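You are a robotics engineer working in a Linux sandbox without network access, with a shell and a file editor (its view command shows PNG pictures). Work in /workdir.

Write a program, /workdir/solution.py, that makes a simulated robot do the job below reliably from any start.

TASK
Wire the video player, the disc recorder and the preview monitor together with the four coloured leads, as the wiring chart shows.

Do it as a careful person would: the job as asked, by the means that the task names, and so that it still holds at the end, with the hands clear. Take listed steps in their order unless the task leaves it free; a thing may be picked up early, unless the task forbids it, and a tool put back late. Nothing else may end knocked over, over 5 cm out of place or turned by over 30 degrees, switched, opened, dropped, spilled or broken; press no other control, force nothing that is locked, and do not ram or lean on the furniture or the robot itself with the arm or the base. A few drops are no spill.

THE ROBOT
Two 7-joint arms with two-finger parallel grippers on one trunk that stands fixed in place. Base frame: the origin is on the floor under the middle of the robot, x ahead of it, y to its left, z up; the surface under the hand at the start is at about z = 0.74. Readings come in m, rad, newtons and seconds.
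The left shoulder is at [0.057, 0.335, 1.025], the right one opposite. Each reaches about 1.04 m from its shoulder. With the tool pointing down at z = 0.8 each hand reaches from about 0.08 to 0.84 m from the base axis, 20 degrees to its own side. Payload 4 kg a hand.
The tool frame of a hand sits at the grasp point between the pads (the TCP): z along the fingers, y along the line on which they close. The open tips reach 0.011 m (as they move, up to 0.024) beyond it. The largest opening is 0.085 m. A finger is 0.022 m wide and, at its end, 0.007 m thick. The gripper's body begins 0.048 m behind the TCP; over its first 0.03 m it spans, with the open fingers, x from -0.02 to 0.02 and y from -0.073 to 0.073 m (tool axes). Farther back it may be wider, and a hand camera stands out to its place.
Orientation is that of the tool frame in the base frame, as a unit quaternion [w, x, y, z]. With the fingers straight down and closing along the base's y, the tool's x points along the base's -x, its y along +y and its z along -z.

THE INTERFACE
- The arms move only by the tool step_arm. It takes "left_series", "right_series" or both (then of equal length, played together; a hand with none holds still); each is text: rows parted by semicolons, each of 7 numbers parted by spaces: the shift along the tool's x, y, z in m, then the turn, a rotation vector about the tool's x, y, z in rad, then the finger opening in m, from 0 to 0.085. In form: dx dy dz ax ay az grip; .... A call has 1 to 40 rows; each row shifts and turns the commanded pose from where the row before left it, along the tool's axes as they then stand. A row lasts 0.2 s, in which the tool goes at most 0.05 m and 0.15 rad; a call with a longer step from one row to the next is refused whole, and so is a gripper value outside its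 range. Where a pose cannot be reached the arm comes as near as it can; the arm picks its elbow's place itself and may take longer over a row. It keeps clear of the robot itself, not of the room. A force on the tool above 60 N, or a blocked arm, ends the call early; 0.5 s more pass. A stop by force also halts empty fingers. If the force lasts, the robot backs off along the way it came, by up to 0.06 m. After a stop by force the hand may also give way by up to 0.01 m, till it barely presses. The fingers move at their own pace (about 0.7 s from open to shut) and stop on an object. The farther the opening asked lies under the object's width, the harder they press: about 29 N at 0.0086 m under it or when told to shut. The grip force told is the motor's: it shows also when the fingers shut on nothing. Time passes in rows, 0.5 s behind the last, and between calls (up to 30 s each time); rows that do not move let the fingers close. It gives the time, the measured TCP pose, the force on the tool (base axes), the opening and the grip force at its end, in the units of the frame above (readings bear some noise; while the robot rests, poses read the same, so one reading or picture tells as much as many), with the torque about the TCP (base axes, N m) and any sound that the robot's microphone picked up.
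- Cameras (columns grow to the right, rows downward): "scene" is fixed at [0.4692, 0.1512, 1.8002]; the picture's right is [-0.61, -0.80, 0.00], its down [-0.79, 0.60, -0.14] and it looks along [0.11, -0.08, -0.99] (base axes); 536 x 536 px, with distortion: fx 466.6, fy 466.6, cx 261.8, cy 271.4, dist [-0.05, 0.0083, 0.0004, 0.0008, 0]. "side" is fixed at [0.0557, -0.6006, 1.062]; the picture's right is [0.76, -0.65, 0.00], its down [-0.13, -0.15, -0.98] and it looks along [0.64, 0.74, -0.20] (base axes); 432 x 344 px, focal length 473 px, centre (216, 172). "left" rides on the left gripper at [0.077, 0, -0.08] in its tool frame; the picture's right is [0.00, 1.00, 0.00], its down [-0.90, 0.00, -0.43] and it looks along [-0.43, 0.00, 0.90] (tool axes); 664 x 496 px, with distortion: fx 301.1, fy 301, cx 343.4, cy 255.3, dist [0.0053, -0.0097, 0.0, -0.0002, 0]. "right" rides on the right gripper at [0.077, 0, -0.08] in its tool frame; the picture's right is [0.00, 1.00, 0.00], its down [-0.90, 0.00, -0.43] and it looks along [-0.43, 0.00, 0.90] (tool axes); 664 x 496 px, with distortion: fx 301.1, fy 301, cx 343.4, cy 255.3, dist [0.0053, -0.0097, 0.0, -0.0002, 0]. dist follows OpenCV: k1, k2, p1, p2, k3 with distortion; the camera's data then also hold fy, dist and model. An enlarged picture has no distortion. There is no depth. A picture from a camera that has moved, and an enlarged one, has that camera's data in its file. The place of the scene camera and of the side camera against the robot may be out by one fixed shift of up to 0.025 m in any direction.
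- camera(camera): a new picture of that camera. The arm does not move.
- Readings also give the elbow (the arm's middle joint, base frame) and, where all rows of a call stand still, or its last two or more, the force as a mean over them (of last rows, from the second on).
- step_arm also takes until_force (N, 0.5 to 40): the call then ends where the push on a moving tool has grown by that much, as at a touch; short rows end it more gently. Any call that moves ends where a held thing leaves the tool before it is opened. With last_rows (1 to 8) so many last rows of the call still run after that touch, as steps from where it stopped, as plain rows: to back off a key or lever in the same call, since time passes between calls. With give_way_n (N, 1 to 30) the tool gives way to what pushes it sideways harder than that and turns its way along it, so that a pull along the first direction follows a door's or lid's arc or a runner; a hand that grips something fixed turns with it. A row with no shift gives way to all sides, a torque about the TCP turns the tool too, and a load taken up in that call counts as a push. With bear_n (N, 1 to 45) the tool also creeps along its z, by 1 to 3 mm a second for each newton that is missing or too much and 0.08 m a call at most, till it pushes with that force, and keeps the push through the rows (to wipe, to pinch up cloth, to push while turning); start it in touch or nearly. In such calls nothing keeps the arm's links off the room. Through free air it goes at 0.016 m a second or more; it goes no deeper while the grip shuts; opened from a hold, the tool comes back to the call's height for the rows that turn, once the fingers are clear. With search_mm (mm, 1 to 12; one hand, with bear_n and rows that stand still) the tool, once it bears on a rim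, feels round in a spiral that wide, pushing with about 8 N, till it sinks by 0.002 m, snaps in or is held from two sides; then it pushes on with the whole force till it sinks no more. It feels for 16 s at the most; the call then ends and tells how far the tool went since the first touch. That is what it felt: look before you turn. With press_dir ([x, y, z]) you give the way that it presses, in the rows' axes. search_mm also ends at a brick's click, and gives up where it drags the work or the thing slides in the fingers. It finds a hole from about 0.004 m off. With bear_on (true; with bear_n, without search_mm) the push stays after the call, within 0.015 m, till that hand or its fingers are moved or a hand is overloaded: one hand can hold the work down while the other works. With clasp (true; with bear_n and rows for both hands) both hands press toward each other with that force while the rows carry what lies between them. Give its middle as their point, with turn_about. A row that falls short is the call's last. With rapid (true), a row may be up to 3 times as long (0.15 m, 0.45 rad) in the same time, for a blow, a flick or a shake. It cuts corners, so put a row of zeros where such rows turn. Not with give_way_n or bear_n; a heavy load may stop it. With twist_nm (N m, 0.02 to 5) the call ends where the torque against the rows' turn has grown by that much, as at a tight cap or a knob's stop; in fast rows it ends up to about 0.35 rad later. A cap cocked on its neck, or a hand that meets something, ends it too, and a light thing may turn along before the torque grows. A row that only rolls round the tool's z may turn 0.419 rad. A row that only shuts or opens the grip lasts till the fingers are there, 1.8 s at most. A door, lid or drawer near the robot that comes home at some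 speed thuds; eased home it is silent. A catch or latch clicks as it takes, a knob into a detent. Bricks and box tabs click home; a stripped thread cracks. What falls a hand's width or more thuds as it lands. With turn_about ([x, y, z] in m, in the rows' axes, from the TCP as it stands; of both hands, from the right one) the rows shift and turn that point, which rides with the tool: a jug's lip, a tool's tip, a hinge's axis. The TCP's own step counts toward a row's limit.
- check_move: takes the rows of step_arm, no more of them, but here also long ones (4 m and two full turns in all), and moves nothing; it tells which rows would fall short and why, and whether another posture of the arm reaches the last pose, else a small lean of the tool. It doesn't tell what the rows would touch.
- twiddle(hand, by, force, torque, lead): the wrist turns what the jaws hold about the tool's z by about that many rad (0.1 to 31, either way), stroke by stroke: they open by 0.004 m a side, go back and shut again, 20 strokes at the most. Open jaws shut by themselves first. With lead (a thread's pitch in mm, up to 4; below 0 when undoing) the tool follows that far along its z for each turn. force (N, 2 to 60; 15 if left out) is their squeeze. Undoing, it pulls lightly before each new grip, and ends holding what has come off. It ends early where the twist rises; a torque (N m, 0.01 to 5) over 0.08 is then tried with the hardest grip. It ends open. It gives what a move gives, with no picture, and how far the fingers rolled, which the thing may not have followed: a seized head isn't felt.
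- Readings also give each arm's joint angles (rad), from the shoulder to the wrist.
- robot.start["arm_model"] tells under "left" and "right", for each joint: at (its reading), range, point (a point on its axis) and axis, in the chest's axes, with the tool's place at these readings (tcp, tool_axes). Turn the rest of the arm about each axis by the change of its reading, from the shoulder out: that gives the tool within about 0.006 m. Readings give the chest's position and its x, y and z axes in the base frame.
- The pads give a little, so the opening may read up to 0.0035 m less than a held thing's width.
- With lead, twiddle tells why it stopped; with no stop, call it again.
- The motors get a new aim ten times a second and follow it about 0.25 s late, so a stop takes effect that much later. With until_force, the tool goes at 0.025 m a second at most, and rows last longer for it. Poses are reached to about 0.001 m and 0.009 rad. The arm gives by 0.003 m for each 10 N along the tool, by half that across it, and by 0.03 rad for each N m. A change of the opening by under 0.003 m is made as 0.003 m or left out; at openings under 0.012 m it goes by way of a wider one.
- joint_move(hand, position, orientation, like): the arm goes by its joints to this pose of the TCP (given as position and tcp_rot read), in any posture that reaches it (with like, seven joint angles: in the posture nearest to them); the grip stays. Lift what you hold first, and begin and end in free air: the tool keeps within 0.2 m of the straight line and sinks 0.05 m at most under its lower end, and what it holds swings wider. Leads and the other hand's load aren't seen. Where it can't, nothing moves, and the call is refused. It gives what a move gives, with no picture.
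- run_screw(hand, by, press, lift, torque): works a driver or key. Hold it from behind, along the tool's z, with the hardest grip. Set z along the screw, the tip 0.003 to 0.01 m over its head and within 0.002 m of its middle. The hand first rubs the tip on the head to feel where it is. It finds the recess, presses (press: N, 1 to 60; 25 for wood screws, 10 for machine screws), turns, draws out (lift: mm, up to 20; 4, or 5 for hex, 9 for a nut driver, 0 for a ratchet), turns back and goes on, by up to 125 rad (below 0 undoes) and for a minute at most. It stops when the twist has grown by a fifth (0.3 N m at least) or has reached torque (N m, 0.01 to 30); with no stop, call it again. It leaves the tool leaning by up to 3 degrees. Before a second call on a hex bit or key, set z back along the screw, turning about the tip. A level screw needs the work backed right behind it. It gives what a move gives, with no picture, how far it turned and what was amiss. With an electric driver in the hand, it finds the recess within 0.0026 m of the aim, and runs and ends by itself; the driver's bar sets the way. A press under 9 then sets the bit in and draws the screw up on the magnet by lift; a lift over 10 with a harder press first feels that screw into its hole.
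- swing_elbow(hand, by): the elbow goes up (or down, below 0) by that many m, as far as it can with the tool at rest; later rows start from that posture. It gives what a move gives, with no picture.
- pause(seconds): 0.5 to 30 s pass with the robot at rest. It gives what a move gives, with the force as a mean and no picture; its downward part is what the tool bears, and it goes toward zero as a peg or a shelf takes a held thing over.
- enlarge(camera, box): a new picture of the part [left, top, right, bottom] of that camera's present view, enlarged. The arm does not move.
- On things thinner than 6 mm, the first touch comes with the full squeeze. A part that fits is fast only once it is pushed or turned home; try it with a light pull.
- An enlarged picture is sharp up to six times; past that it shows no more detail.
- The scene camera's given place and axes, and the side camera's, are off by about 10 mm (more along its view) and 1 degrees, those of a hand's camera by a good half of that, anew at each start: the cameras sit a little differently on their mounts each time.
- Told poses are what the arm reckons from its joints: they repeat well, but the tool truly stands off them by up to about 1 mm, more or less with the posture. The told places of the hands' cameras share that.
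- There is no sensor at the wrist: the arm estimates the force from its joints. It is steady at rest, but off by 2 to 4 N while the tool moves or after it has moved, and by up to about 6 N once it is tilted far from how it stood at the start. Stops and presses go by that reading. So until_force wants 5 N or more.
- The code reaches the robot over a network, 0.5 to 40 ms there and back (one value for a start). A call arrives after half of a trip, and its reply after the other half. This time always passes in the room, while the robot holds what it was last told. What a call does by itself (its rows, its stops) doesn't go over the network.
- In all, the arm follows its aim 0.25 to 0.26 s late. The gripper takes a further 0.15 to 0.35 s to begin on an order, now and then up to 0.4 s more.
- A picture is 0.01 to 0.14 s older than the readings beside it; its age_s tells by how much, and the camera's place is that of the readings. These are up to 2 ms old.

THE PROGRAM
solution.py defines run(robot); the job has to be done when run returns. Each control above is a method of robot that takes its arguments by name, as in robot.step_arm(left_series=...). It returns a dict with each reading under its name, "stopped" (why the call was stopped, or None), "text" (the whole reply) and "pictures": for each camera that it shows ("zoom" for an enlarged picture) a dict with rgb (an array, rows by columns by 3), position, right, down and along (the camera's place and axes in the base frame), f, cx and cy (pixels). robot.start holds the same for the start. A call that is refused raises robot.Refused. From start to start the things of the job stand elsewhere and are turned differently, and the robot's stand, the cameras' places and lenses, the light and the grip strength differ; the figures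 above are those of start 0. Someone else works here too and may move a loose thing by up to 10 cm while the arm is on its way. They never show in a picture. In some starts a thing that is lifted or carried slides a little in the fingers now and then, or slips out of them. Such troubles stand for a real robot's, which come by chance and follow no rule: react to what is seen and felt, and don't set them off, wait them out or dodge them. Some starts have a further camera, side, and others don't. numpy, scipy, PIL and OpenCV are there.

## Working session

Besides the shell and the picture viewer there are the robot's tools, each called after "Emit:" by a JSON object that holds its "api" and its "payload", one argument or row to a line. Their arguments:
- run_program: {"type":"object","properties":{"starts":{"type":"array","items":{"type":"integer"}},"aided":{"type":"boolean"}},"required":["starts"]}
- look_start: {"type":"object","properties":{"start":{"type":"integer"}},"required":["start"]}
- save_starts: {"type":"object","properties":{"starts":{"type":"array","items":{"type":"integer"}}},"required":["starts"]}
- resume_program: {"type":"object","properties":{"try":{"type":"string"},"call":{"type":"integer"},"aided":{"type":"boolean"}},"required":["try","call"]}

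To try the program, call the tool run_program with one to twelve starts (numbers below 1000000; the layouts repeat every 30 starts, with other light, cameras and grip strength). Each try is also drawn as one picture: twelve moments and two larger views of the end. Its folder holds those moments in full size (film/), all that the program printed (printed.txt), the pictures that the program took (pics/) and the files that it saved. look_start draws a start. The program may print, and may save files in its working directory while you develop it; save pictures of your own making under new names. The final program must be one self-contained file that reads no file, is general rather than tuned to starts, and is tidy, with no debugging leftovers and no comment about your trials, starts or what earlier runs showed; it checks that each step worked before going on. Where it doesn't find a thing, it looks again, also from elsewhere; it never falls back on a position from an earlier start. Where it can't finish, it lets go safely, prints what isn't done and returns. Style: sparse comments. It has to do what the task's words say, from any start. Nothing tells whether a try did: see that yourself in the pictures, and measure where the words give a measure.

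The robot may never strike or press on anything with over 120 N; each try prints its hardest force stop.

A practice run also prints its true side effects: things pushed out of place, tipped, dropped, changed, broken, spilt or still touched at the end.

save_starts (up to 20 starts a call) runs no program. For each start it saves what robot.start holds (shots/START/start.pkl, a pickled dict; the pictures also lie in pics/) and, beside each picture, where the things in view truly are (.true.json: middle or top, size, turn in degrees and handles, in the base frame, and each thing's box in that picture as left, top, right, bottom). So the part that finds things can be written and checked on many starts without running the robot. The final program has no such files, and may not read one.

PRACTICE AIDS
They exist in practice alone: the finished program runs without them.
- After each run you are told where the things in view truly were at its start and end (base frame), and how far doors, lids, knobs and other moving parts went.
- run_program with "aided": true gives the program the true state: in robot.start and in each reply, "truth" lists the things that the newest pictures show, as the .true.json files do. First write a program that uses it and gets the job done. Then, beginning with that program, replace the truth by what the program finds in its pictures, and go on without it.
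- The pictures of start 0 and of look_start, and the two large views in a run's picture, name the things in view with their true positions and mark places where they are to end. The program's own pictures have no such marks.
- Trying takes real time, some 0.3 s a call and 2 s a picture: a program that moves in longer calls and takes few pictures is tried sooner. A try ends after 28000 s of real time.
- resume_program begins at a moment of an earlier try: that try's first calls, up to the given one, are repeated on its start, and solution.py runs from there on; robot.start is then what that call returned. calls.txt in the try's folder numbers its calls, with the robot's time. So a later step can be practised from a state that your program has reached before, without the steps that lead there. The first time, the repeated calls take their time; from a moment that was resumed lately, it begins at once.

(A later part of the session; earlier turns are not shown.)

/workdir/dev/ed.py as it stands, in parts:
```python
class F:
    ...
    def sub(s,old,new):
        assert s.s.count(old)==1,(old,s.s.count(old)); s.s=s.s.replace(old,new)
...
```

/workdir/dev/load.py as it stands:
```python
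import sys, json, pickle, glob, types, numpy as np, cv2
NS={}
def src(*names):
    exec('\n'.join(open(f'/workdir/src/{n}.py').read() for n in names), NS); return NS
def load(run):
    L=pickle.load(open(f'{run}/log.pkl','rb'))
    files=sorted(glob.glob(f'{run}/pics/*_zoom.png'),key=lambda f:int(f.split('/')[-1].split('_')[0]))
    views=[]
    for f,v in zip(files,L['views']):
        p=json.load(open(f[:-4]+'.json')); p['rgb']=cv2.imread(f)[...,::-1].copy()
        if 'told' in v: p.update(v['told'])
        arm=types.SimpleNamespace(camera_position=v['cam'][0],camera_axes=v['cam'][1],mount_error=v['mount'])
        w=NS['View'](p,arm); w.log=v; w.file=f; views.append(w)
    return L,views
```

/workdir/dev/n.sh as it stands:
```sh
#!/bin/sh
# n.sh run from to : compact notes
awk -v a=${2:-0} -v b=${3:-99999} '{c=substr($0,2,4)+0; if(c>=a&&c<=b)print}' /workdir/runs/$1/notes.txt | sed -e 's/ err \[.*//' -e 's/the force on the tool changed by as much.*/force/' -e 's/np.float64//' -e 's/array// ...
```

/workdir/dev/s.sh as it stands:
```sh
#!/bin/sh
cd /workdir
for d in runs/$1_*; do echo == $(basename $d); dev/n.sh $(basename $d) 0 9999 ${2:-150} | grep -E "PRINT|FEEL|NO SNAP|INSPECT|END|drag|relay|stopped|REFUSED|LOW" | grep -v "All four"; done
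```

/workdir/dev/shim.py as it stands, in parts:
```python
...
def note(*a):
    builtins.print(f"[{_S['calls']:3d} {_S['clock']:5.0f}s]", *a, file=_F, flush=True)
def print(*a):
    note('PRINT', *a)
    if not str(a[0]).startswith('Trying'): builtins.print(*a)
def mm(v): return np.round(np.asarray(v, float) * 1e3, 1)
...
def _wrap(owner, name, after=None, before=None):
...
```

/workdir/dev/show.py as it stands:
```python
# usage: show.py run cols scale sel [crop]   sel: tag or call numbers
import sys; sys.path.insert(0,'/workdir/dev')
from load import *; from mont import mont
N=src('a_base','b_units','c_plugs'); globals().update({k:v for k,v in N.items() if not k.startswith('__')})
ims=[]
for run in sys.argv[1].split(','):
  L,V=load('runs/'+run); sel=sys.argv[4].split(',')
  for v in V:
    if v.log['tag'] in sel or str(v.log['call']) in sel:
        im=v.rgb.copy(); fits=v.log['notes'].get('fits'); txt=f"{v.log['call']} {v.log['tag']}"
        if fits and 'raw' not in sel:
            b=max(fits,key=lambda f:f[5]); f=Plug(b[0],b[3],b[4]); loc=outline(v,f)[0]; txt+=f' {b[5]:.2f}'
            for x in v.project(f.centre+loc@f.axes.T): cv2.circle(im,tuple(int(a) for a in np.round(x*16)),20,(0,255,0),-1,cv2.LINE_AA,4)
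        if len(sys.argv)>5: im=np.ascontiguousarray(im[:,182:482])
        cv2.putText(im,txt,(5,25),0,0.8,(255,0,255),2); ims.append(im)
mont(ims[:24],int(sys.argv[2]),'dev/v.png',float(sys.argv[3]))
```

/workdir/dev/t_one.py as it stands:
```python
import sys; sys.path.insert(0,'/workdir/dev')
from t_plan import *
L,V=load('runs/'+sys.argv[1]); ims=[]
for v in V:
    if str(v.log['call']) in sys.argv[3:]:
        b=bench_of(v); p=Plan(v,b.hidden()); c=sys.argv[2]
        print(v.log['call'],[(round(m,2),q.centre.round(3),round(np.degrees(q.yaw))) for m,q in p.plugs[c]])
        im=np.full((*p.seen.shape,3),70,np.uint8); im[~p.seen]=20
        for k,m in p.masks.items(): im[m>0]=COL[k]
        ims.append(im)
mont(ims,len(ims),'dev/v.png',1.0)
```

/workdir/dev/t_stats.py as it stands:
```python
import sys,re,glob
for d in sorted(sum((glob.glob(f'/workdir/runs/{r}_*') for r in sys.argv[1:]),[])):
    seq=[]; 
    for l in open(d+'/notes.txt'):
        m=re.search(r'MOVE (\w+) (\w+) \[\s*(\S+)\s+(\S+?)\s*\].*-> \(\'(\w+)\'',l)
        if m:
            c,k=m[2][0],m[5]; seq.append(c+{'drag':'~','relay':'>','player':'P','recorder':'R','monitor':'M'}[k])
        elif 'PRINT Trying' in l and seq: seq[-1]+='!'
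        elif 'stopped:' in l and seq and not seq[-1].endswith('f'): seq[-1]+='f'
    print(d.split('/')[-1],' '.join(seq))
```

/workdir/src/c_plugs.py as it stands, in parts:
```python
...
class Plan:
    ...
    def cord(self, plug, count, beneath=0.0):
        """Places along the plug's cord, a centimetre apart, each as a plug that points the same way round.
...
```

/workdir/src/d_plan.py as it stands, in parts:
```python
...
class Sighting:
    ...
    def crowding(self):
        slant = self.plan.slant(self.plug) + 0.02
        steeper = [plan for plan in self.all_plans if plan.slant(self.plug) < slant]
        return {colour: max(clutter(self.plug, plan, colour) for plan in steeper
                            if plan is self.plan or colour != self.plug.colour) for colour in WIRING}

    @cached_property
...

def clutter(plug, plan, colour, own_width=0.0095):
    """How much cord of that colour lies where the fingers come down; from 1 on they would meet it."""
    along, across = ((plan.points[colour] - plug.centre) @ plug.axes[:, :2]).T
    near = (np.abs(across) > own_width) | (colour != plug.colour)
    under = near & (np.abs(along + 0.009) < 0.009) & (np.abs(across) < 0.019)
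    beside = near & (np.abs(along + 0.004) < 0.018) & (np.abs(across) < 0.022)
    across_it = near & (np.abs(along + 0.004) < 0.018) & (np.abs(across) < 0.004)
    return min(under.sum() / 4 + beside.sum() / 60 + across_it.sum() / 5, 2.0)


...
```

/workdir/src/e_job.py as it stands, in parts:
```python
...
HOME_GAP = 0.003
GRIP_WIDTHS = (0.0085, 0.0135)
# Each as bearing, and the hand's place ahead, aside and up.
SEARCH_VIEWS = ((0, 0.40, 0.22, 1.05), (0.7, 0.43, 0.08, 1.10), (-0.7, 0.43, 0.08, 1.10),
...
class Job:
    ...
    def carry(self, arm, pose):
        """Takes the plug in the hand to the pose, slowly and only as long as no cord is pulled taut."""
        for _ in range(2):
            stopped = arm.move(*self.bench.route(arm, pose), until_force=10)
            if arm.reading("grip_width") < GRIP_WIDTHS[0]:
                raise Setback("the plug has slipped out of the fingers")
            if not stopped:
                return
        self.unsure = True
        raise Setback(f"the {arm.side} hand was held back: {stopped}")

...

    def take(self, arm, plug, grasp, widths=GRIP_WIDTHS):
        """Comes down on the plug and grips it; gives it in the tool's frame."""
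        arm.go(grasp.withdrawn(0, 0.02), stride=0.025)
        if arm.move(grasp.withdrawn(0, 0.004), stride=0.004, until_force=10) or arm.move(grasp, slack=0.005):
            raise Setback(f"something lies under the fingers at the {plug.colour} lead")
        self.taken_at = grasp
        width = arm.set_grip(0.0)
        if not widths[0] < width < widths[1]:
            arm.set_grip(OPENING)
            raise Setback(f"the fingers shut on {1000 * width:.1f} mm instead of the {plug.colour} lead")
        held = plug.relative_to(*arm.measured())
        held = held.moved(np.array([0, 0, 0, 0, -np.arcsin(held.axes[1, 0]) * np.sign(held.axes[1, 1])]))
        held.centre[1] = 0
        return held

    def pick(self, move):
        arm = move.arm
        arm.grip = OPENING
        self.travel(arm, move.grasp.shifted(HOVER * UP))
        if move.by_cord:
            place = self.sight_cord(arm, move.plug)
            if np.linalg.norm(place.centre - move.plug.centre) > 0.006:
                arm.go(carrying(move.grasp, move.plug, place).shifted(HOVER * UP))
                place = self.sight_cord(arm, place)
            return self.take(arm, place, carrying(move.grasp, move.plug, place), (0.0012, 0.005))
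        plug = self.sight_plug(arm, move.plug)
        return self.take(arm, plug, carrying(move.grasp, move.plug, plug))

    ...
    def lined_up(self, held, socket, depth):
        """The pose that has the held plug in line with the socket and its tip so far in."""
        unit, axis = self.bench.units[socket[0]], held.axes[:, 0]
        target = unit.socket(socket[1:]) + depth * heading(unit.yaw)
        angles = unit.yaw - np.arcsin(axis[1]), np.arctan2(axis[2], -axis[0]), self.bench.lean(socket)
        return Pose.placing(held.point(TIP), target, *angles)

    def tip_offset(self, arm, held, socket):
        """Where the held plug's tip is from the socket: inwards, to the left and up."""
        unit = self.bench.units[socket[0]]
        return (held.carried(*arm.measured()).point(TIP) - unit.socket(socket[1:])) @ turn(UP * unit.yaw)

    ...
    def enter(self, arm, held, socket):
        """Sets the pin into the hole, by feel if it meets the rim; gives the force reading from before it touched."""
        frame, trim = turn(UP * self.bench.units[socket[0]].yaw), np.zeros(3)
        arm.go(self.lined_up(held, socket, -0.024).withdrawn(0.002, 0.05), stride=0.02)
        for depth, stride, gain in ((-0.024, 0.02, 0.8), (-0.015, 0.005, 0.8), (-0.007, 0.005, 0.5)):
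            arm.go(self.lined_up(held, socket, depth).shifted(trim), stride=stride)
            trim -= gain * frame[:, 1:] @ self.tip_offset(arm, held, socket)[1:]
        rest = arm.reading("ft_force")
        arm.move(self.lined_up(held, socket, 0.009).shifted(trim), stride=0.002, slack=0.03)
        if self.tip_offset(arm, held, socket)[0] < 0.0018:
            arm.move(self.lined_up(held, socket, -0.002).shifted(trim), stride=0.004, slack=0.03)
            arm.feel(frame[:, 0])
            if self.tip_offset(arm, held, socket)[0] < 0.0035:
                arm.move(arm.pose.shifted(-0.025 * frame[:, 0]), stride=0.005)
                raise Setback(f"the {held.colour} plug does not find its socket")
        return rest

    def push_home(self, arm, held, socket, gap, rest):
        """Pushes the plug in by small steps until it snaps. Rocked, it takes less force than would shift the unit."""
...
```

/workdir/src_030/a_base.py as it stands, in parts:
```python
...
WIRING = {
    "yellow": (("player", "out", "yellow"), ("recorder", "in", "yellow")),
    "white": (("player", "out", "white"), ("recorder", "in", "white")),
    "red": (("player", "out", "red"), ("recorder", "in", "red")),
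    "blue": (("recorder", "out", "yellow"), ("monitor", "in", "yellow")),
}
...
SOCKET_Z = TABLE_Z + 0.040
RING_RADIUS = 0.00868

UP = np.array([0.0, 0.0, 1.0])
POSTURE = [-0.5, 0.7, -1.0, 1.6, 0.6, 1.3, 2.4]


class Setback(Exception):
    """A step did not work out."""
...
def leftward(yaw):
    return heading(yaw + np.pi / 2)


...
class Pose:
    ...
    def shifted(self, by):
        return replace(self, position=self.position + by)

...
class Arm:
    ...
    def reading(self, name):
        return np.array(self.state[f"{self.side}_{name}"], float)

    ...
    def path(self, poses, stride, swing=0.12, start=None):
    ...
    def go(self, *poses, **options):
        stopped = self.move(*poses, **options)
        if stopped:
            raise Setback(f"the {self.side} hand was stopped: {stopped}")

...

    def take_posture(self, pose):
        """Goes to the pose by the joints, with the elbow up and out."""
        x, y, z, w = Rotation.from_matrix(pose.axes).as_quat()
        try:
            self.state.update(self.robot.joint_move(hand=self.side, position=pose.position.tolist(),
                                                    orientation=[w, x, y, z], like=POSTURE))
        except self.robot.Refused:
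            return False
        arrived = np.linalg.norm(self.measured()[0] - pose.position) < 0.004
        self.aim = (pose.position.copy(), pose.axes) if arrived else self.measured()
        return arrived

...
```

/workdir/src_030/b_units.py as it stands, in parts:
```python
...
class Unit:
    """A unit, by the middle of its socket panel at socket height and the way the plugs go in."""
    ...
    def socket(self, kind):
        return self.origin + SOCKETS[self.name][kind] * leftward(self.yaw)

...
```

```bash
cd /workdir && python dev/t_stats.py 032; dev/s.sh 032 130 | grep -v "drag\|INSPECT $"
```

```text
032_start60 rR rPf yR rP wR wP bRf! bR bM yP
032_start62 yR yP! rP yP rR wRf b~ w~ wP wR b~ b~ b> bR bM
032_start63 yRf! yP yR rP rR bM! b> bR bM w~ wR wP
032_start64 wR wP! wP bR y~ bM y~ yRf! yR! yP! rPf! r~ yR yP r~ rP rR
032_start65 rP wR wPf wP bMf bM rR! yP y~ y~ r~ bR y~ yR rR
032_start69 yR! yP bM yR rP rRf! rR wR wP b> b> b> bR
032_start71 yR yP rP rRf rR bM bRf! bR w~ wR wP
032_start72 yR! yP yR w~ rP wR rRf! rR w~ wP bR bM
== 032_start60
[122 147s] PRINT INJECT drop at enter [0.621 0.286 0.866]
[123 149s] step_arm stopped: None ['heard: thud']
[136 162s] push 5.2 2.5/-0 4.7/1 7.8/1 9.5/1 NO SNAP
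[137 162s] INSPECT unsure
[302 370s] PRINT INJECT drop at look [0.566 0.028 0.866]
[303 372s] step_arm stopped: None ['heard: thud']
[305 377s] PRINT Trying again: the plug has slipped out of the fingers
[441 534s] END seated 8 real 437s
== 032_start62
[107 127s] PRINT INJECT drop at lift [0.574 0.099 0.818]
[111 135s] PRINT Trying again: the plug has slipped out of the fingers
[280 372s] PRINT INJECT drop at enter [ 0.644 -0.065 0.867]
[281 374s] step_arm stopped: None ['heard: thud']
[294 388s] push 4.0 2.2/-0 4.8/-1 6.6/-2 8.2/2 NO SNAP
[295 388s] INSPECT unsure
[451 618s] MOVE left blue [ 0.46 -0.14] 105.0 tilt 5.0 -> ('relay', ([ 0.51, -0.12]), (47.8)) cost 4.89
[564 771s] END seated 8 real 570s
== 032_start63
[ 72 83s] PRINT INJECT drop at look [0.541 0.004 0.867]
[ 73 84s] step_arm stopped: None ['heard: thud']
[ 75 89s] PRINT Trying again: the plug has slipped out of the fingers
[243 309s] PRINT INJECT drop at lift [ 0.518 -0.165 0.818]
[247 318s] PRINT Trying again: the plug has slipped out of the fingers
[262 334s] MOVE right blue [ 0.53 -0.17] -25.0 tilt 5.0 -> ('relay', ([ 0.62, -0.3 ]), (-22.2)) cost 5.68
[472 615s] END seated 8 real 485s
== 032_start64
[113 159s] PRINT INJECT drop at lift [0.546 0.169 0.818]
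[117 165s] PRINT Trying again: the plug has slipped out of the fingers
[298 396s] step_arm stopped: stopped in row 4 (right hand): force
[298 396s] PRINT Trying again: something lies under the fingers at the yellow lead
[331 435s] PRINT Trying again: something lies under the fingers at the yellow lead
[361 473s] PRINT Trying again: something lies under the fingers at the yellow lead
[402 535s] PRINT INJECT drop at look [0.57 0.1 0.866]
[403 536s] step_arm stopped: None ['heard: thud']
[405 542s] PRINT Trying again: the plug has slipped out of the fingers
[644 846s] END seated 8 real 615s
== 032_start65
[152 185s] PRINT INJECT drop at enter [0.58 0.276 0.865]
[153 186s] step_arm stopped: None ['heard: thud']
[173 212s] push 5.1 2.8/-1 5.1/0 7.3/1 7.5/8 7.5/8r 7.7/9r 7.4/13r 7.5/16r 7.7/18r 8.0/18r 10.4/16r NO SNAP
[174 212s] INSPECT unsure
[256 319s] step_arm stopped: stopped in row 6 (right hand): the held thing left the tool; the commanded pose is now the []
[259 322s] push 11.4 1.1/10r 1.6/11r 2.3/12r 2.9/12r 4.0/12r 4.5/16r 14.8/1r NO SNAP
[260 322s] INSPECT unsure
[331 402s] PRINT INJECT drop at lift [ 0.549 -0.035 0.818]
[335 409s] PRINT Trying again: the plug has slipped out of the fingers
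[571 737s] END seated 8 real 590s
== 032_start69
[ 71 80s] PRINT INJECT drop at lift [0.562 0.06 0.818]
[ 75 85s] PRINT Trying again: the plug has slipped out of the fingers
[248 314s] PRINT INJECT drop at look [ 0.566 -0.044 0.867]
[249 315s] step_arm stopped: None ['heard: thud']
[251 320s] PRINT Trying again: the plug has slipped out of the fingers
[372 477s] MOVE right blue [ 0.69 -0.3 ] -95.0 tilt 5.0 -> ('relay', ([ 0.6 , -0.17]), (-91.7)) cost 1.24
[386 507s] MOVE right blue [ 0.59 -0.18] -145.0 tilt 5.0 -> ('relay', ([ 0.6 , -0.13]), (-91.7)) cost 1.76
[400 535s] MOVE right blue [ 0.59 -0.14] -145.0 tilt 5.0 -> ('relay', ([ 0.6 , -0.17]), (-91.7)) cost 1.86
[479 641s] END seated 8 real 481s
== 032_start71
[183 238s] PRINT INJECT drop at enter [0.614 0.043 0.865]
[184 239s] step_arm stopped: None ['heard: thud']
[197 253s] push 4.8 2.0/-1 4.5/-1 7.3/-1 9.1/-1 NO SNAP
[198 253s] INSPECT unsure
[313 393s] PRINT INJECT drop at look [0.533 0.016 0.866]
[314 394s] step_arm stopped: None ['heard: thud']
[316 399s] PRINT Trying again: the plug has slipped out of the fingers
[473 589s] END seated 8 real 438s
== 032_start72
[ 73 95s] PRINT INJECT drop at lift [ 0.575 -0.027 0.818]
[ 77 102s] PRINT Trying again: the plug has slipped out of the fingers
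[259 350s] PRINT INJECT drop at look [ 0.519 -0.093 0.867]
[260 352s] step_arm stopped: None ['heard: thud']
[262 357s] PRINT Trying again: the plug has slipped out of the fingers
[466 613s] END seated 8 real 467s
```

```bash
cd /workdir && dev/n.sh 032_start65 238 290 150; dev/n.sh 032_start64 200 480 170 | grep -E "MOVE|PRINT|survey"; python dev/t_plan.py 0.75 032_start64:243:285:320:352:385:425
```

```text
[238 288s] picked c [-1.7 0. 25.7] tilt 28.1 yaw -0.0 w 12.5 F 24.6 [2. 1. 0.] q 1.00/2
[241 295s] held c [-0.3 0.8 25.9] tilt 28.1 yaw -0.1 w 12.5 q 0.88/1
[243 299s] unit monitor 2 rings; moved [-0. 0.5 0.2] 0.0 z 779.6 miss 0.0
[244 299s] held c [-0.2 0.8 25.8] tilt 28.0 yaw -0.1 w 12.5 q 1.00/1
[249 305s] enter [-7.3 -0.2 -0.2] [ 2.6 -0. -1.6] F [-9.9 -0.7 1. ]
[256 319s] step_arm stopped: stopped in row 6 (right hand): the held thing left the tool; the commanded pose is now the []
[259 322s] push 11.4 1.1/10r 1.6/11r 2.3/12r 2.9/12r 4.0/12r 4.5/16r 14.8/1r NO SNAP
[260 322s] gap monitor in yellow inf None q 0.17/9
[260 322s] INSPECT unsure
[264 328s] unit player 4 rings; moved [ 0.2 -0.2 -0.4] 0.0 z 778.9 miss 0.1
[267 330s] unit recorder 5 rings; moved [0.3 0.1 0.1] 0.0 z 780.0 miss 0.2
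[271 336s] unit monitor 2 rings; moved [-0.2 -0.2 -0.3] -0.1 z 779.3 miss 0.0
[275 341s] gap player out white 0.3 [-0.1 0.3 -0. ] q 0.88/1
[279 343s] gap player out red 0.7 [-0.1 -0.1 -0.1] q 1.00/1
[282 345s] gap recorder in white 0.4 [-0. 1.1 -0. ] q 0.97/1
[289 353s] survey 2 views: y(0.50,0.07,-25,c2.6,r1.0) y(0.50,0.05,0,c2.7) r(0.55,-0.04,-45) b(0.51,-0.12,65) b(0.64,-0.25,30)
[290 353s] MOVE right blue [ 0.64 -0.25] 30.0 tilt 28.0 -> ('monitor', 'in', 'yellow') cost 14.26
[208 276s] survey 5 views: y(0.56,-0.06,30) y(0.53,0.02,30,c2.0) r(0.58,-0.14,-10) r(0.57,-0.21,-5,b0.5) b(0.57,-0.36,-50)
[210 281s] MOVE right yellow [ 0.49 -0. ] 30.0 tilt 2.9 -> ('drag', ([ 0.5, -0.1]), (76.5)) cost 9.17
[222 306s] survey 1 views: y(0.53,-0.06,35,c2.0) y(0.56,-0.06,45,c2.1,r0.2) r(0.58,-0.14,0,c1.1) r(0.57,-0.21,-5,b0.5) b(0.58,-0.36,-50)
[223 306s] MOVE right blue [ 0.58 -0.36] -50.0 tilt 28.0 -> ('monitor', 'in', 'yellow') cost 6.60
[258 348s] survey 2 views: y(0.56,-0.06,45,c2.0,r0.2) y(0.53,-0.06,35,c2.0) r(0.58,-0.14,0) r(0.57,-0.21,0)
[259 348s] MOVE right yellow [ 0.51 -0.11] 43.0 tilt 2.9 -> ('drag', ([ 0.46, -0.08]), (14.6)) cost 6.64
[293 389s] survey 9 views: y(0.53,-0.06,15,c0.4) r(0.56,-0.14,-10) r(0.57,-0.21,0)
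[294 389s] MOVE right yellow [ 0.53 -0.06] 15.0 tilt 22.0 -> ('recorder', 'in', 'yellow') cost 1.21
[298 396s] PRINT Trying again: something lies under the fingers at the yellow lead
[325 426s] survey 9 views: y(0.53,-0.06,15) r(0.56,-0.14,-10) r(0.57,-0.21,0)
[327 429s] MOVE left yellow [ 0.53 -0.06] 15.0 tilt 28.0 -> ('recorder', 'in', 'yellow') cost 2.28
[331 435s] PRINT Trying again: something lies under the fingers at the yellow lead
[355 466s] survey 7 views: y(0.53,-0.06,15,c0.6) y?(0.55,-0.07,-38,c2.0) r(0.56,-0.14,-10) r(0.57,-0.21,0)
[356 466s] MOVE left yellow [ 0.53 -0.06] 15.0 tilt 22.0 -> ('player', 'out', 'yellow') cost 3.96
[361 473s] PRINT Trying again: something lies under the fingers at the yellow lead
[391 511s] survey 9 views: y(0.53,-0.06,15) r(0.56,-0.14,-10) r(0.57,-0.21,-5)
[393 514s] MOVE left red [ 0.56 -0.14] -10.0 tilt 22.0 -> ('player', 'out', 'red') cost 3.05
[402 535s] PRINT INJECT drop at look [0.57 0.1 0.866]
[405 542s] PRINT Trying again: the plug has slipped out of the fingers
[432 571s] survey 9 views: y(0.53,-0.05,15,c2.0,r0.7) y?(0.55,-0.07,-46,c2.0) r(0.56,-0.20,-55) r(0.59,0.10,20,c2.0)
[434 575s] MOVE right red [0.49 0.05] 24.0 tilt 2.9 -> ('drag', ([ 0.5, -0. ]), (44.7)) cost 12.55
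[451 604s] survey 2 views: y(0.52,-0.08,35) y(0.53,-0.06,15,c2.0) r(0.57,-0.19,-50) r(0.56,0.08,45,c2.0)
[452 604s] MOVE right yellow [ 0.52 -0.08] 35.0 tilt 22.0 -> ('recorder', 'in', 'yellow') cost 11.09
```

```bash
cd /workdir && python - <<'EOF'
import pickle
for r,a,b in (('032_start65',238,262),('032_start64',255,300)):
    V=pickle.load(open(f'/workdir/runs/{r}/log.pkl','rb'))['views']
    print([(v['call'],v['tag'][:8]) for v in V if a<v['call']<b])
EOF
python dev/show.py 032_start65 4 0.55 241,243,244,260; cp dev/v.png dev/v1.png; python dev/show.py 032_start64 4 0.55 255,258,296,329,raw; python -c "
import cv2,numpy as np
a,b=cv2.imread('dev/v1.png'),cv2.imread('dev/v.png'); w=max(a.shape[1],b.shape[1]); P=lambda i:np.pad(i,((0,0),(0,w-i.shape[1]),(0,0))); cv2.imwrite('dev/v.png',np.vstack([P(a),P(b)]))"
```

```text
[(241, 'recheck'), (243, 'locate'), (244, 'recheck'), (260, 'sight_se')]
[(258, 'survey'), (261, 'sight_co'), (271, 'survey'), (275, 'survey'), (279, 'survey'), (282, 'survey'), (283, 'survey'), (287, 'survey'), (288, 'survey'), (292, 'survey'), (293, 'survey'), (296, 'sight_pl')]
```

View /workdir/dev/v.png

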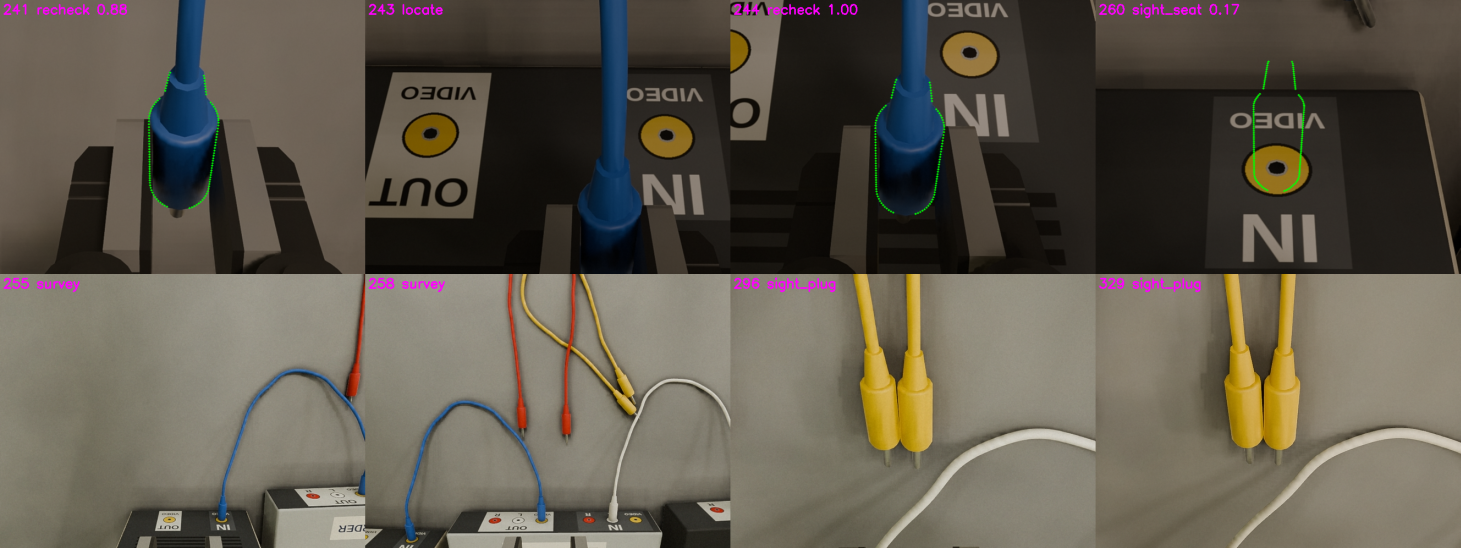

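```bash
cd /workdir && python dev/t_one.py 032_start64 yellow 271 275 279 282 283 287 288; cat > dev/t_enter.py <<'EOF'
import sys,re,glob,numpy as np
rows=[]
for d in sorted(sum((glob.glob(f'/workdir/runs/{r}_*') for r in sys.argv[1:]),[])):
    if d.endswith('027_start53'): continue
    L=open(d+'/notes.txt').read().splitlines()
    for i,l in enumerate(L):
        m=re.search(r'\[\s*(\d+).*enter (.*) F \[(.*)\]',l)
        if m and not any('INJECT' in k for k in L[i-3:i]):
            T=[np.array(t.split(),float) for t in re.findall(r'\[(.*?)\]',m[2])]; F=np.array(m[3].split(),float)
            p=next((k for k in L[i:i+4] if ' push ' in k),'')
            rows.append((T[1][0],len(T),T[-1],F,d.split('/')[-1],m[1],re.sub(r' +',' ',p[13:])[:120]))
a=np.array([(r[0],r[3][0]) for r in rows if r[1]==2]); print(len(a)); 
print(np.histogram2d(a[:,0],-a[:,1],[np.arange(1,11),[-9,2,4,6,8,10,12,30]])[0].astype(int))
for r in sorted(rows,key=lambda r:r[0])[:18]: print(*r)
EOF
python dev/t_enter.py 024 025 026 027 030 031 032
```

```text
271 []
275 [(np.float64(0.86), array([ 0.528, -0.056,  0.746]), 15)]
279 []
282 []
283 []
287 []
288 []
486
[[ 0  0  0  0  0  0  0]
 [ 0  0  0  0  1  2  1]
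 [ 0  1  1  1  2  0  0]
 [ 0  2 28 21  2  0  0]
 [ 1  7 41 37  4  0  0]
 [ 3 46 34 11  4  0  0]
 [11 99 82 10  0  0  0]
 [ 0 14 17  3  0  0  0]
 [ 0  0  0  0  0  0  0]]
2.0 2 [2.  0.3 1.4] [-13.3  -4.7   5.7] 024_start6 180  push 12.0 5.9/3r 5.9/7 6.7/5r 6.9/12 9.4/9r 10.8/8r 14.9/5r* SNAP
2.2 2 [ 2.2 -0.  -0.4] [-10.3   2.    3.9] 031_start79 152  push 11.8 6.3/3r 6.7/6 7.7/10 8.8/12r 12.4/3r* 12.7/12* SNAP
2.6 2 [ 2.6 -0.  -1.6] [-9.9 -0.7  1. ] 032_start65 249  push 11.4 1.1/10r 1.6/11r 2.3/12r 2.9/12r 4.0/12r 4.5/16r 14.8/1r NO SNAP
2.6 2 [ 2.6  0.3 -2.4] [-10.   -1.2   2.2] 032_start71 281  push 11.4 2.9/6r 3.0/11 5.5/9r 6.6/10r 9.1/9r 11.5/5r* 11.7/13* SNAP
3.0 2 [ 3.  -0.3 -1.1] [-6.1  2.3 -1.1] 025_start12 216  push 11.0 0.6/8 3.4/8r 3.8/10r 4.4/13r 4.9/12r 6.0/12r 7.2/16r 8.5/16r 9.7/16r 10.8/16r 12.0/16r 13.0/16r 14.8/17r 16.1
3.6 2 [ 3.6  0.1 -0.7] [-9.1  1.5  3.6] 027_start58 366  push 10.4 5.7/0r 5.8/6 5.9/9 8.2/6r 8.5/12 13.0/7r* 13.0/11* SNAP
3.6 2 [ 3.6 -0.5 -1. ] [-8.7  2.6  1.7] 030_start40 150  push 10.4 3.2/7r 3.8/8r 4.7/8r 5.2/11r 5.7/11r 6.4/14r 9.0/11r 11.6/11r* 11.6/10* SNAP
3.7 2 [ 3.7  0.3 -0.5] [-4.8 -0.8  1.6] 030_start57 155  push 10.3 3.4/4 3.9/7 4.7/7r 4.7/10 5.8/11r 10.1/7r* 10.2/12* SNAP
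3.8 2 [ 3.8 -0.1  0. ] [-3.1 -1.3  1.6] 032_start62 516  push 10.2 3.0/2 4.0/6 4.9/9 9.6/4r 10.6/7* 11.5/11* SNAP
4.0 2 [ 4.  -0.3 -1.2] [-7.2  2.3  2.1] 025_start10 147  push 10.0 3.5/5r 3.6/8 4.6/8r 5.3/9r 5.8/11r 8.6/9r 10.3/6r* SNAP
4.1 2 [ 4.1  0.4 -0.1] [-5.8 -0.8  1.9] 026_start19 266  push 9.9 3.1/5 3.6/8 5.0/10r 5.4/11r 9.0/7r* 9.3/11* SNAP
4.1 2 [ 4.1  1.1 -1.4] [-7.8  2.   3.5] 027_start48 193  push 9.9 3.6/3r 3.6/8 4.9/8r 5.4/9r 6.1/10r 9.8/6r* 9.9/12* SNAP
4.1 2 [ 4.1 -0.4 -0.9] [-6.7 -1.1  1.7] 031_start86 320  push 9.9 2.7/6 2.8/10 4.9/9r 5.8/8r 6.2/10r 9.9/7r* 10.7/9* SNAP
4.1 2 [ 4.1  0.4 -0.2] [-4.9  0.1  2. ] 032_start72 418  push 9.9 3.5/6 4.2/9 5.6/7r 5.7/11 8.6/6r 10.6/10* 10.7/10* SNAP
4.2 2 [ 4.2  0.4 -0.2] [-4.3  0.9  1.8] 025_start29 221  push 9.8 3.0/3 3.6/6 4.5/9 5.8/9r 6.6/11r 10.6/6r* SNAP
4.2 2 [ 4.2  0.3 -1.2] [-4.9  0.1  0.4] 026_start16 301  push 9.8 3.1/5 3.5/9 5.0/8r 6.0/8r 6.9/10r 10.4/7r* 11.2/10* SNAP
4.2 2 [ 4.2  0.2 -0.3] [-5.  -0.2  2.7] 030_start56 274  push 9.8 3.0/4 3.9/8 4.7/7r 4.8/11 8.4/7r* 9.5/10* SNAP
4.2 2 [ 4.2 -0.4 -1.6] [-5.7  1.5  2. ] 032_start63 392  push 9.8 0.5/9 3.8/6r 3.9/10 5.1/10r 5.9/10r 9.2/9r* 10.3/10* SNAP
```

View /workdir/dev/v.png

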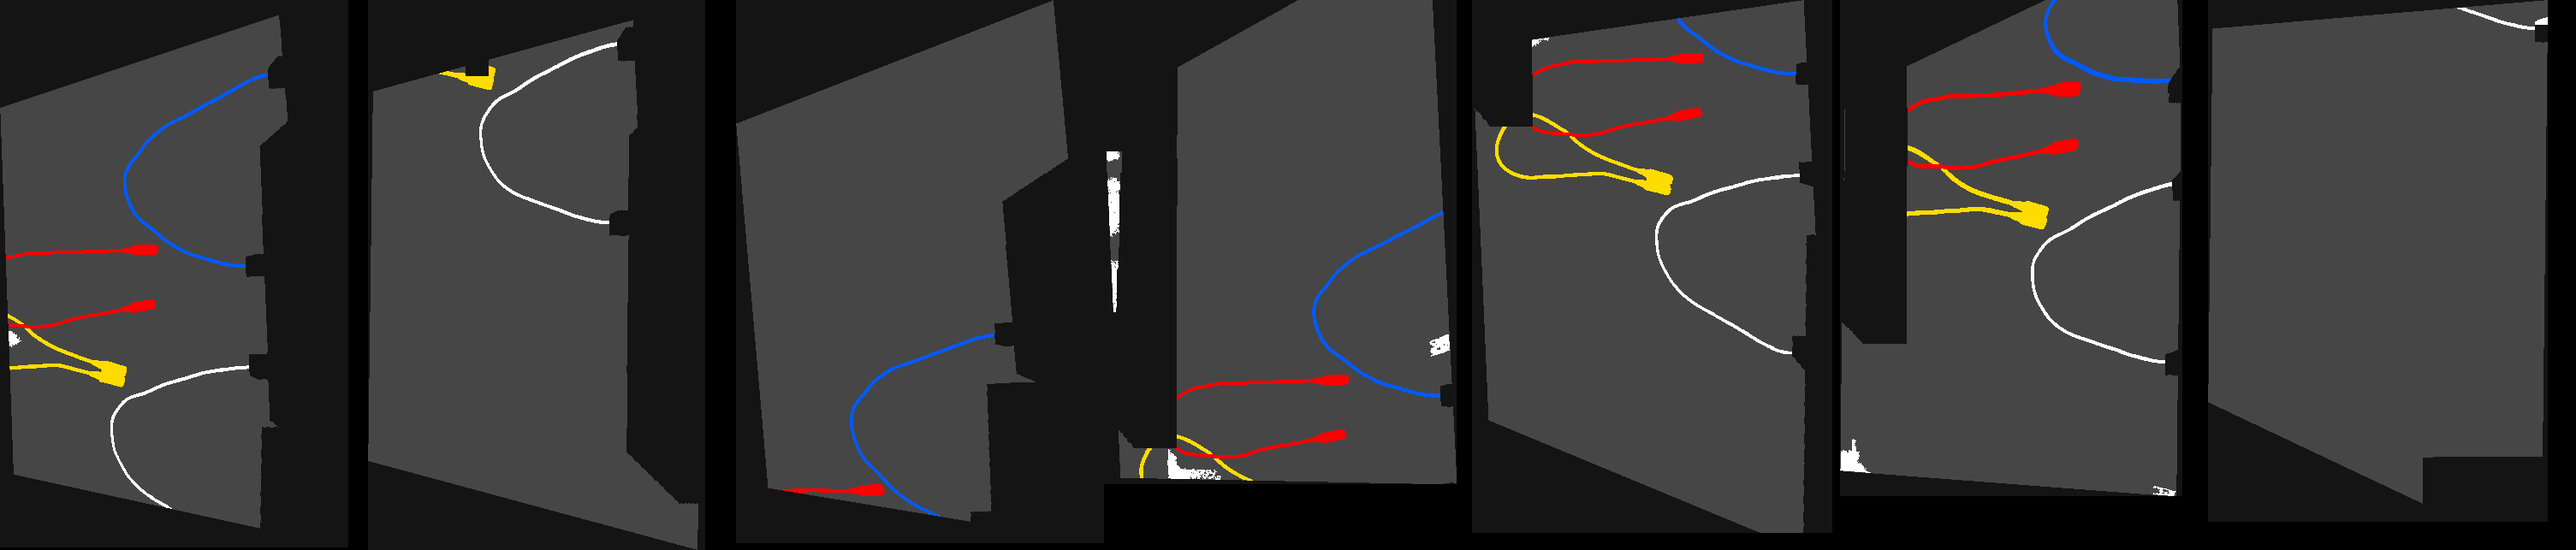

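```bash
cd /workdir && python - <<'EOF'
import sys; sys.path.insert(0,'dev')
from ed import F
with F('src/d_plan.py') as f:
    f.sub('''        return {colour: max(clutter(self.plug, plan, colour) for plan in steeper
                            if plan is self.plan or colour != self.plug.colour) for colour in WIRING}
''','''        return {colour: max(clutter(self.plug, plan, colour, 0.0095 if plan is self.plan else 0.013)
                            for plan in steeper) for colour in WIRING}
''')
    f.sub("def clutter(plug, plan, colour, own_width=0.0095):","def clutter(plug, plan, colour, own_width):")
with F('src/e_job.py') as f:
    f.sub('''            if arm.reading("grip_width") < GRIP_WIDTHS[0]:
                raise Setback("the plug has slipped out of the fingers")
''','''            arm.check_grip()
''')
    f.sub('''            arm.go(self.lined_up(held, socket, depth).shifted(trim), stride=stride)
''','''            arm.go(self.lined_up(held, socket, depth).shifted(trim), stride=stride)
            arm.check_grip()
''')
    f.sub("if self.tip_offset(arm, held, socket)[0] < 0.0018:","if self.tip_offset(arm, held, socket)[0] < 0.0031:")
    f.sub('''                raise Setback(f"the {held.colour} plug does not find its socket")
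        return rest
''','''                raise Setback(f"the {held.colour} plug does not find its socket")
        arm.check_grip()
        return rest
''')
    f.sub("GRIP_WIDTHS = (0.0085, 0.0135)\n","")
    f.sub("widths=GRIP_WIDTHS","widths=PLUG_GRIP")
    f.sub("(0.0012, 0.005))","CORD_GRIP)")
    f.sub("GRIP_WIDTHS[0]","PLUG_GRIP[0]")
with F('src/a_base.py') as f:
    f.sub('''RING_RADIUS = 0.00868
''','''RING_RADIUS = 0.00868
# The openings that the fingers show on a plug and on a cord.
PLUG_GRIP = (0.0085, 0.0135)
CORD_GRIP = (0.0012, 0.005)
''')
    f.sub('''    def take_posture(self, pose):
''','''    def check_grip(self):
        if self.reading("grip_width") < PLUG_GRIP[0]:
            raise Setback("the plug has slipped out of the fingers")

    def take_posture(self, pose):
''')
EOF
cat > dev/inject2.py <<'EOF'

# ---- fault injection (development only): the socket is believed a little off
_rng = np.random.default_rng(int(time.time() * 1e3) % 100000)
def _mislead(s, arm, held, socket):
    u = s.bench.units[socket[0]]; r, a = _rng.uniform(0.0013, 0.0032), _rng.uniform(0, 6.28)
    _S['was'] = u; note('  MISAIM', mm([r * np.cos(a), r * np.sin(a)]))
    s.bench.units[socket[0]] = Unit(u.name, u.origin + r * np.cos(a) * leftward(u.yaw) + r * np.sin(a) * UP, u.yaw)
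_wrap(Job, 'enter', None, _mislead)
def _restore(r, s, arm, held, socket, *a):
    if 'was' in _S: s.bench.units[socket[0]] = _S.pop('was')
_wrap(Job, 'push_home', _restore)
_wrap(Arm, 'feel', lambda r, s, d: note('  felt', [l[:230] for l in _S['reply']['text'].splitlines() if 'touch' in l or 'search' in l]))
EOF
dev/build.sh dev/inject2.py; python dev/show.py 032_start64 4 0.55 282,283,287,288,raw
```

```text
1592 solution.py
```

View /workdir/dev/v.png

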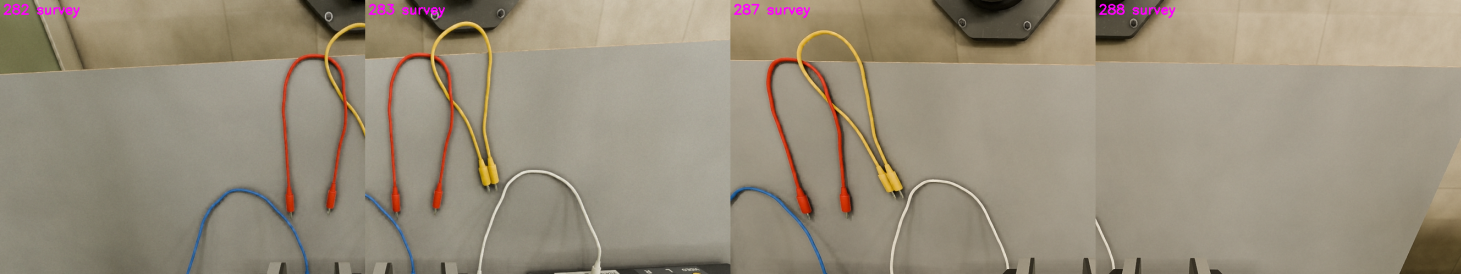

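Emit:
{"api": "run_program", "payload": {
  "starts": [73,77,84],
  "aided": true
}}

```text
start 73: the program ran to its end; ended at 554 s after 419 calls; force stops 0; side effects: none; picture: runs/033_start73/film.png
truly, at the start (base frame, m): white phono lead middle [0.331, 0.138, 0.74]; white phono plug middle [0.448, 0.187, 0.746], turned -88.0 degrees; white phono plug middle [0.453, 0.098, 0.747], turned -88.0 degrees; yellow phono lead middle [0.43, 0.077, 0.743]; yellow phono plug middle [0.556, 0.102, 0.746], turned -99.0 degrees; yellow phono plug middle [0.542, 0.013, 0.746], turned -99.0 degrees; red phono lead middle [0.456, -0.06, 0.743]; red phono plug middle [0.581, -0.037, 0.746], turned -102.0 degrees; red phono plug middle [0.566, -0.127, 0.746], turned -95.0 degrees; blue phono lead middle [0.412, -0.136, 0.744]; blue phono plug middle [0.531, -0.089, 0.746], turned -90.0 degrees; blue phono plug middle [0.534, -0.18, 0.746], turned -87.0 degrees; preview monitor middle [0.777, -0.349, 0.83], turned -90.0 degrees; disc recorder middle [0.77, -0.075, 0.779], turned -90.0 degrees; video player middle [0.743, 0.291, 0.786], turned -85.0 degrees
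truly, at the end (base frame, m): white phono lead middle [0.525, 0.116, 0.758]; white phono plug middle [0.621, 0.205, 0.78], turned -85.0 degrees; white phono plug middle [0.647, 0.014, 0.78], turned -90.0 degrees; yellow phono lead middle [0.523, 0.128, 0.759]; yellow phono plug middle [0.618, 0.241, 0.78], turned -85.0 degrees; yellow phono plug middle [0.647, 0.05, 0.78], turned -90.0 degrees; red phono lead middle [0.541, 0.032, 0.761]; red phono plug middle [0.624, 0.17, 0.78], turned -85.0 degrees; red phono plug middle [0.647, -0.022, 0.78], turned -89.0 degrees; blue phono lead middle [0.551, -0.162, 0.761]; blue phono plug middle [0.647, -0.095, 0.78], turned -91.0 degrees; blue phono plug middle [0.644, -0.299, 0.78], turned -90.0 degrees; preview monitor middle [0.777, -0.349, 0.83], turned -90.0 degrees; video player middle [0.743, 0.291, 0.786], turned -85.0 degrees
All four leads are plugged in.

start 77: the program ran to its end; ended at 683 s after 544 calls; force stops 0; side effects: none; picture: runs/033_start77/film.png
truly, at the start (base frame, m): white phono lead middle [0.331, 0.286, 0.741]; white phono plug middle [0.458, 0.269, 0.746], turned -119.0 degrees; white phono plug middle [0.415, 0.19, 0.746], turned -117.0 degrees; yellow phono lead middle [0.47, 0.288, 0.743]; yellow phono plug middle [0.592, 0.327, 0.746], turned -93.0 degrees; yellow phono plug middle [0.588, 0.237, 0.746], turned -93.0 degrees; red phono lead middle [0.45, 0.0, 0.743]; red phono plug middle [0.546, 0.085, 0.746], turned -69.0 degrees; red phono plug middle [0.578, 0.001, 0.746], turned -69.0 degrees; blue phono lead middle [0.415, -0.157, 0.743]; blue phono plug middle [0.537, -0.118, 0.746], turned -93.0 degrees; blue phono plug middle [0.533, -0.207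, 0.746], turned -93.0 degrees; video player middle [0.773, 0.389, 0.786], turned -93.0 degrees
truly, at the end (base frame, m): white phono lead middle [0.546, 0.208, 0.76]; white phono plug middle [0.642, 0.319, 0.78], turned -93.0 degrees; white phono plug middle [0.668, 0.112, 0.78], turned -90.0 degrees; yellow phono lead middle [0.547, 0.248, 0.757]; yellow phono plug middle [0.643, 0.354, 0.78], turned -92.0 degrees; yellow phono plug middle [0.668, 0.148, 0.78], turned -90.0 degrees; red phono lead middle [0.546, 0.169, 0.759]; red phono plug middle [0.64, 0.282, 0.78], turned -92.0 degrees; red phono plug middle [0.668, 0.076, 0.78], turned -90.0 degrees; blue phono lead middle [0.557, -0.088, 0.759]; blue phono plug middle [0.668, 0.003, 0.78], turned -90.0 degrees; blue phono plug middle [0.67, -0.192, 0.78], turned -108.0 degrees; video player middle [0.773, 0.389, 0.786], turned -93.0 degrees; preview monitor middle [0.782, -0.28, 0.83], turned -108.0 degrees
All four leads are plugged in.

start 84: the program ran to its end; ended at 504 s after 394 calls; force stops 0; side effects: none; picture: runs/033_start84/film.png
truly, at the start (base frame, m): white phono lead middle [0.419, 0.258, 0.743]; white phono plug middle [0.544, 0.225, 0.746], turned -125.0 degrees; white phono plug middle [0.492, 0.152, 0.746], turned -125.0 degrees; yellow phono lead middle [0.468, 0.081, 0.743]; yellow phono plug middle [0.597, 0.073, 0.746], turned -114.0 degrees; yellow phono plug middle [0.56, -0.009, 0.746], turned -114.0 degrees; red phono lead middle [0.523, -0.131, 0.743]; red phono plug middle [0.649, -0.108, 0.746], turned -100.0 degrees; red phono plug middle [0.634, -0.196, 0.746], turned -100.0 degrees; blue phono lead middle [0.532, -0.324, 0.743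]; blue phono plug middle [0.658, -0.305, 0.746], turned -102.0 degrees; blue phono plug middle [0.64, -0.393, 0.746], turned -102.0 degrees; preview monitor middle [0.842, -0.415, 0.83], turned -103.0 degrees
truly, at the end (base frame, m): white phono lead middle [0.586, 0.063, 0.761]; white phono plug middle [0.697, 0.164, 0.78], turned -91.0 degrees; white phono plug middle [0.696, -0.031, 0.78], turned -89.0 degrees; yellow phono lead middle [0.585, 0.105, 0.758]; yellow phono plug middle [0.697, 0.2, 0.78], turned -90.0 degrees; yellow phono plug middle [0.695, 0.004, 0.78], turned -89.0 degrees; red phono lead middle [0.586, 0.031, 0.759]; red phono plug middle [0.697, 0.128, 0.78], turned -90.0 degrees; red phono plug middle [0.697, -0.067, 0.78], turned -89.0 degrees; blue phono lead middle [0.6, -0.236, 0.759]; blue phono plug middle [0.699, -0.141, 0.78], turned -88.0 degrees; blue phono plug middle [0.724, -0.336, 0.78], turned -103.0 degrees
All four leads are plugged in.
```

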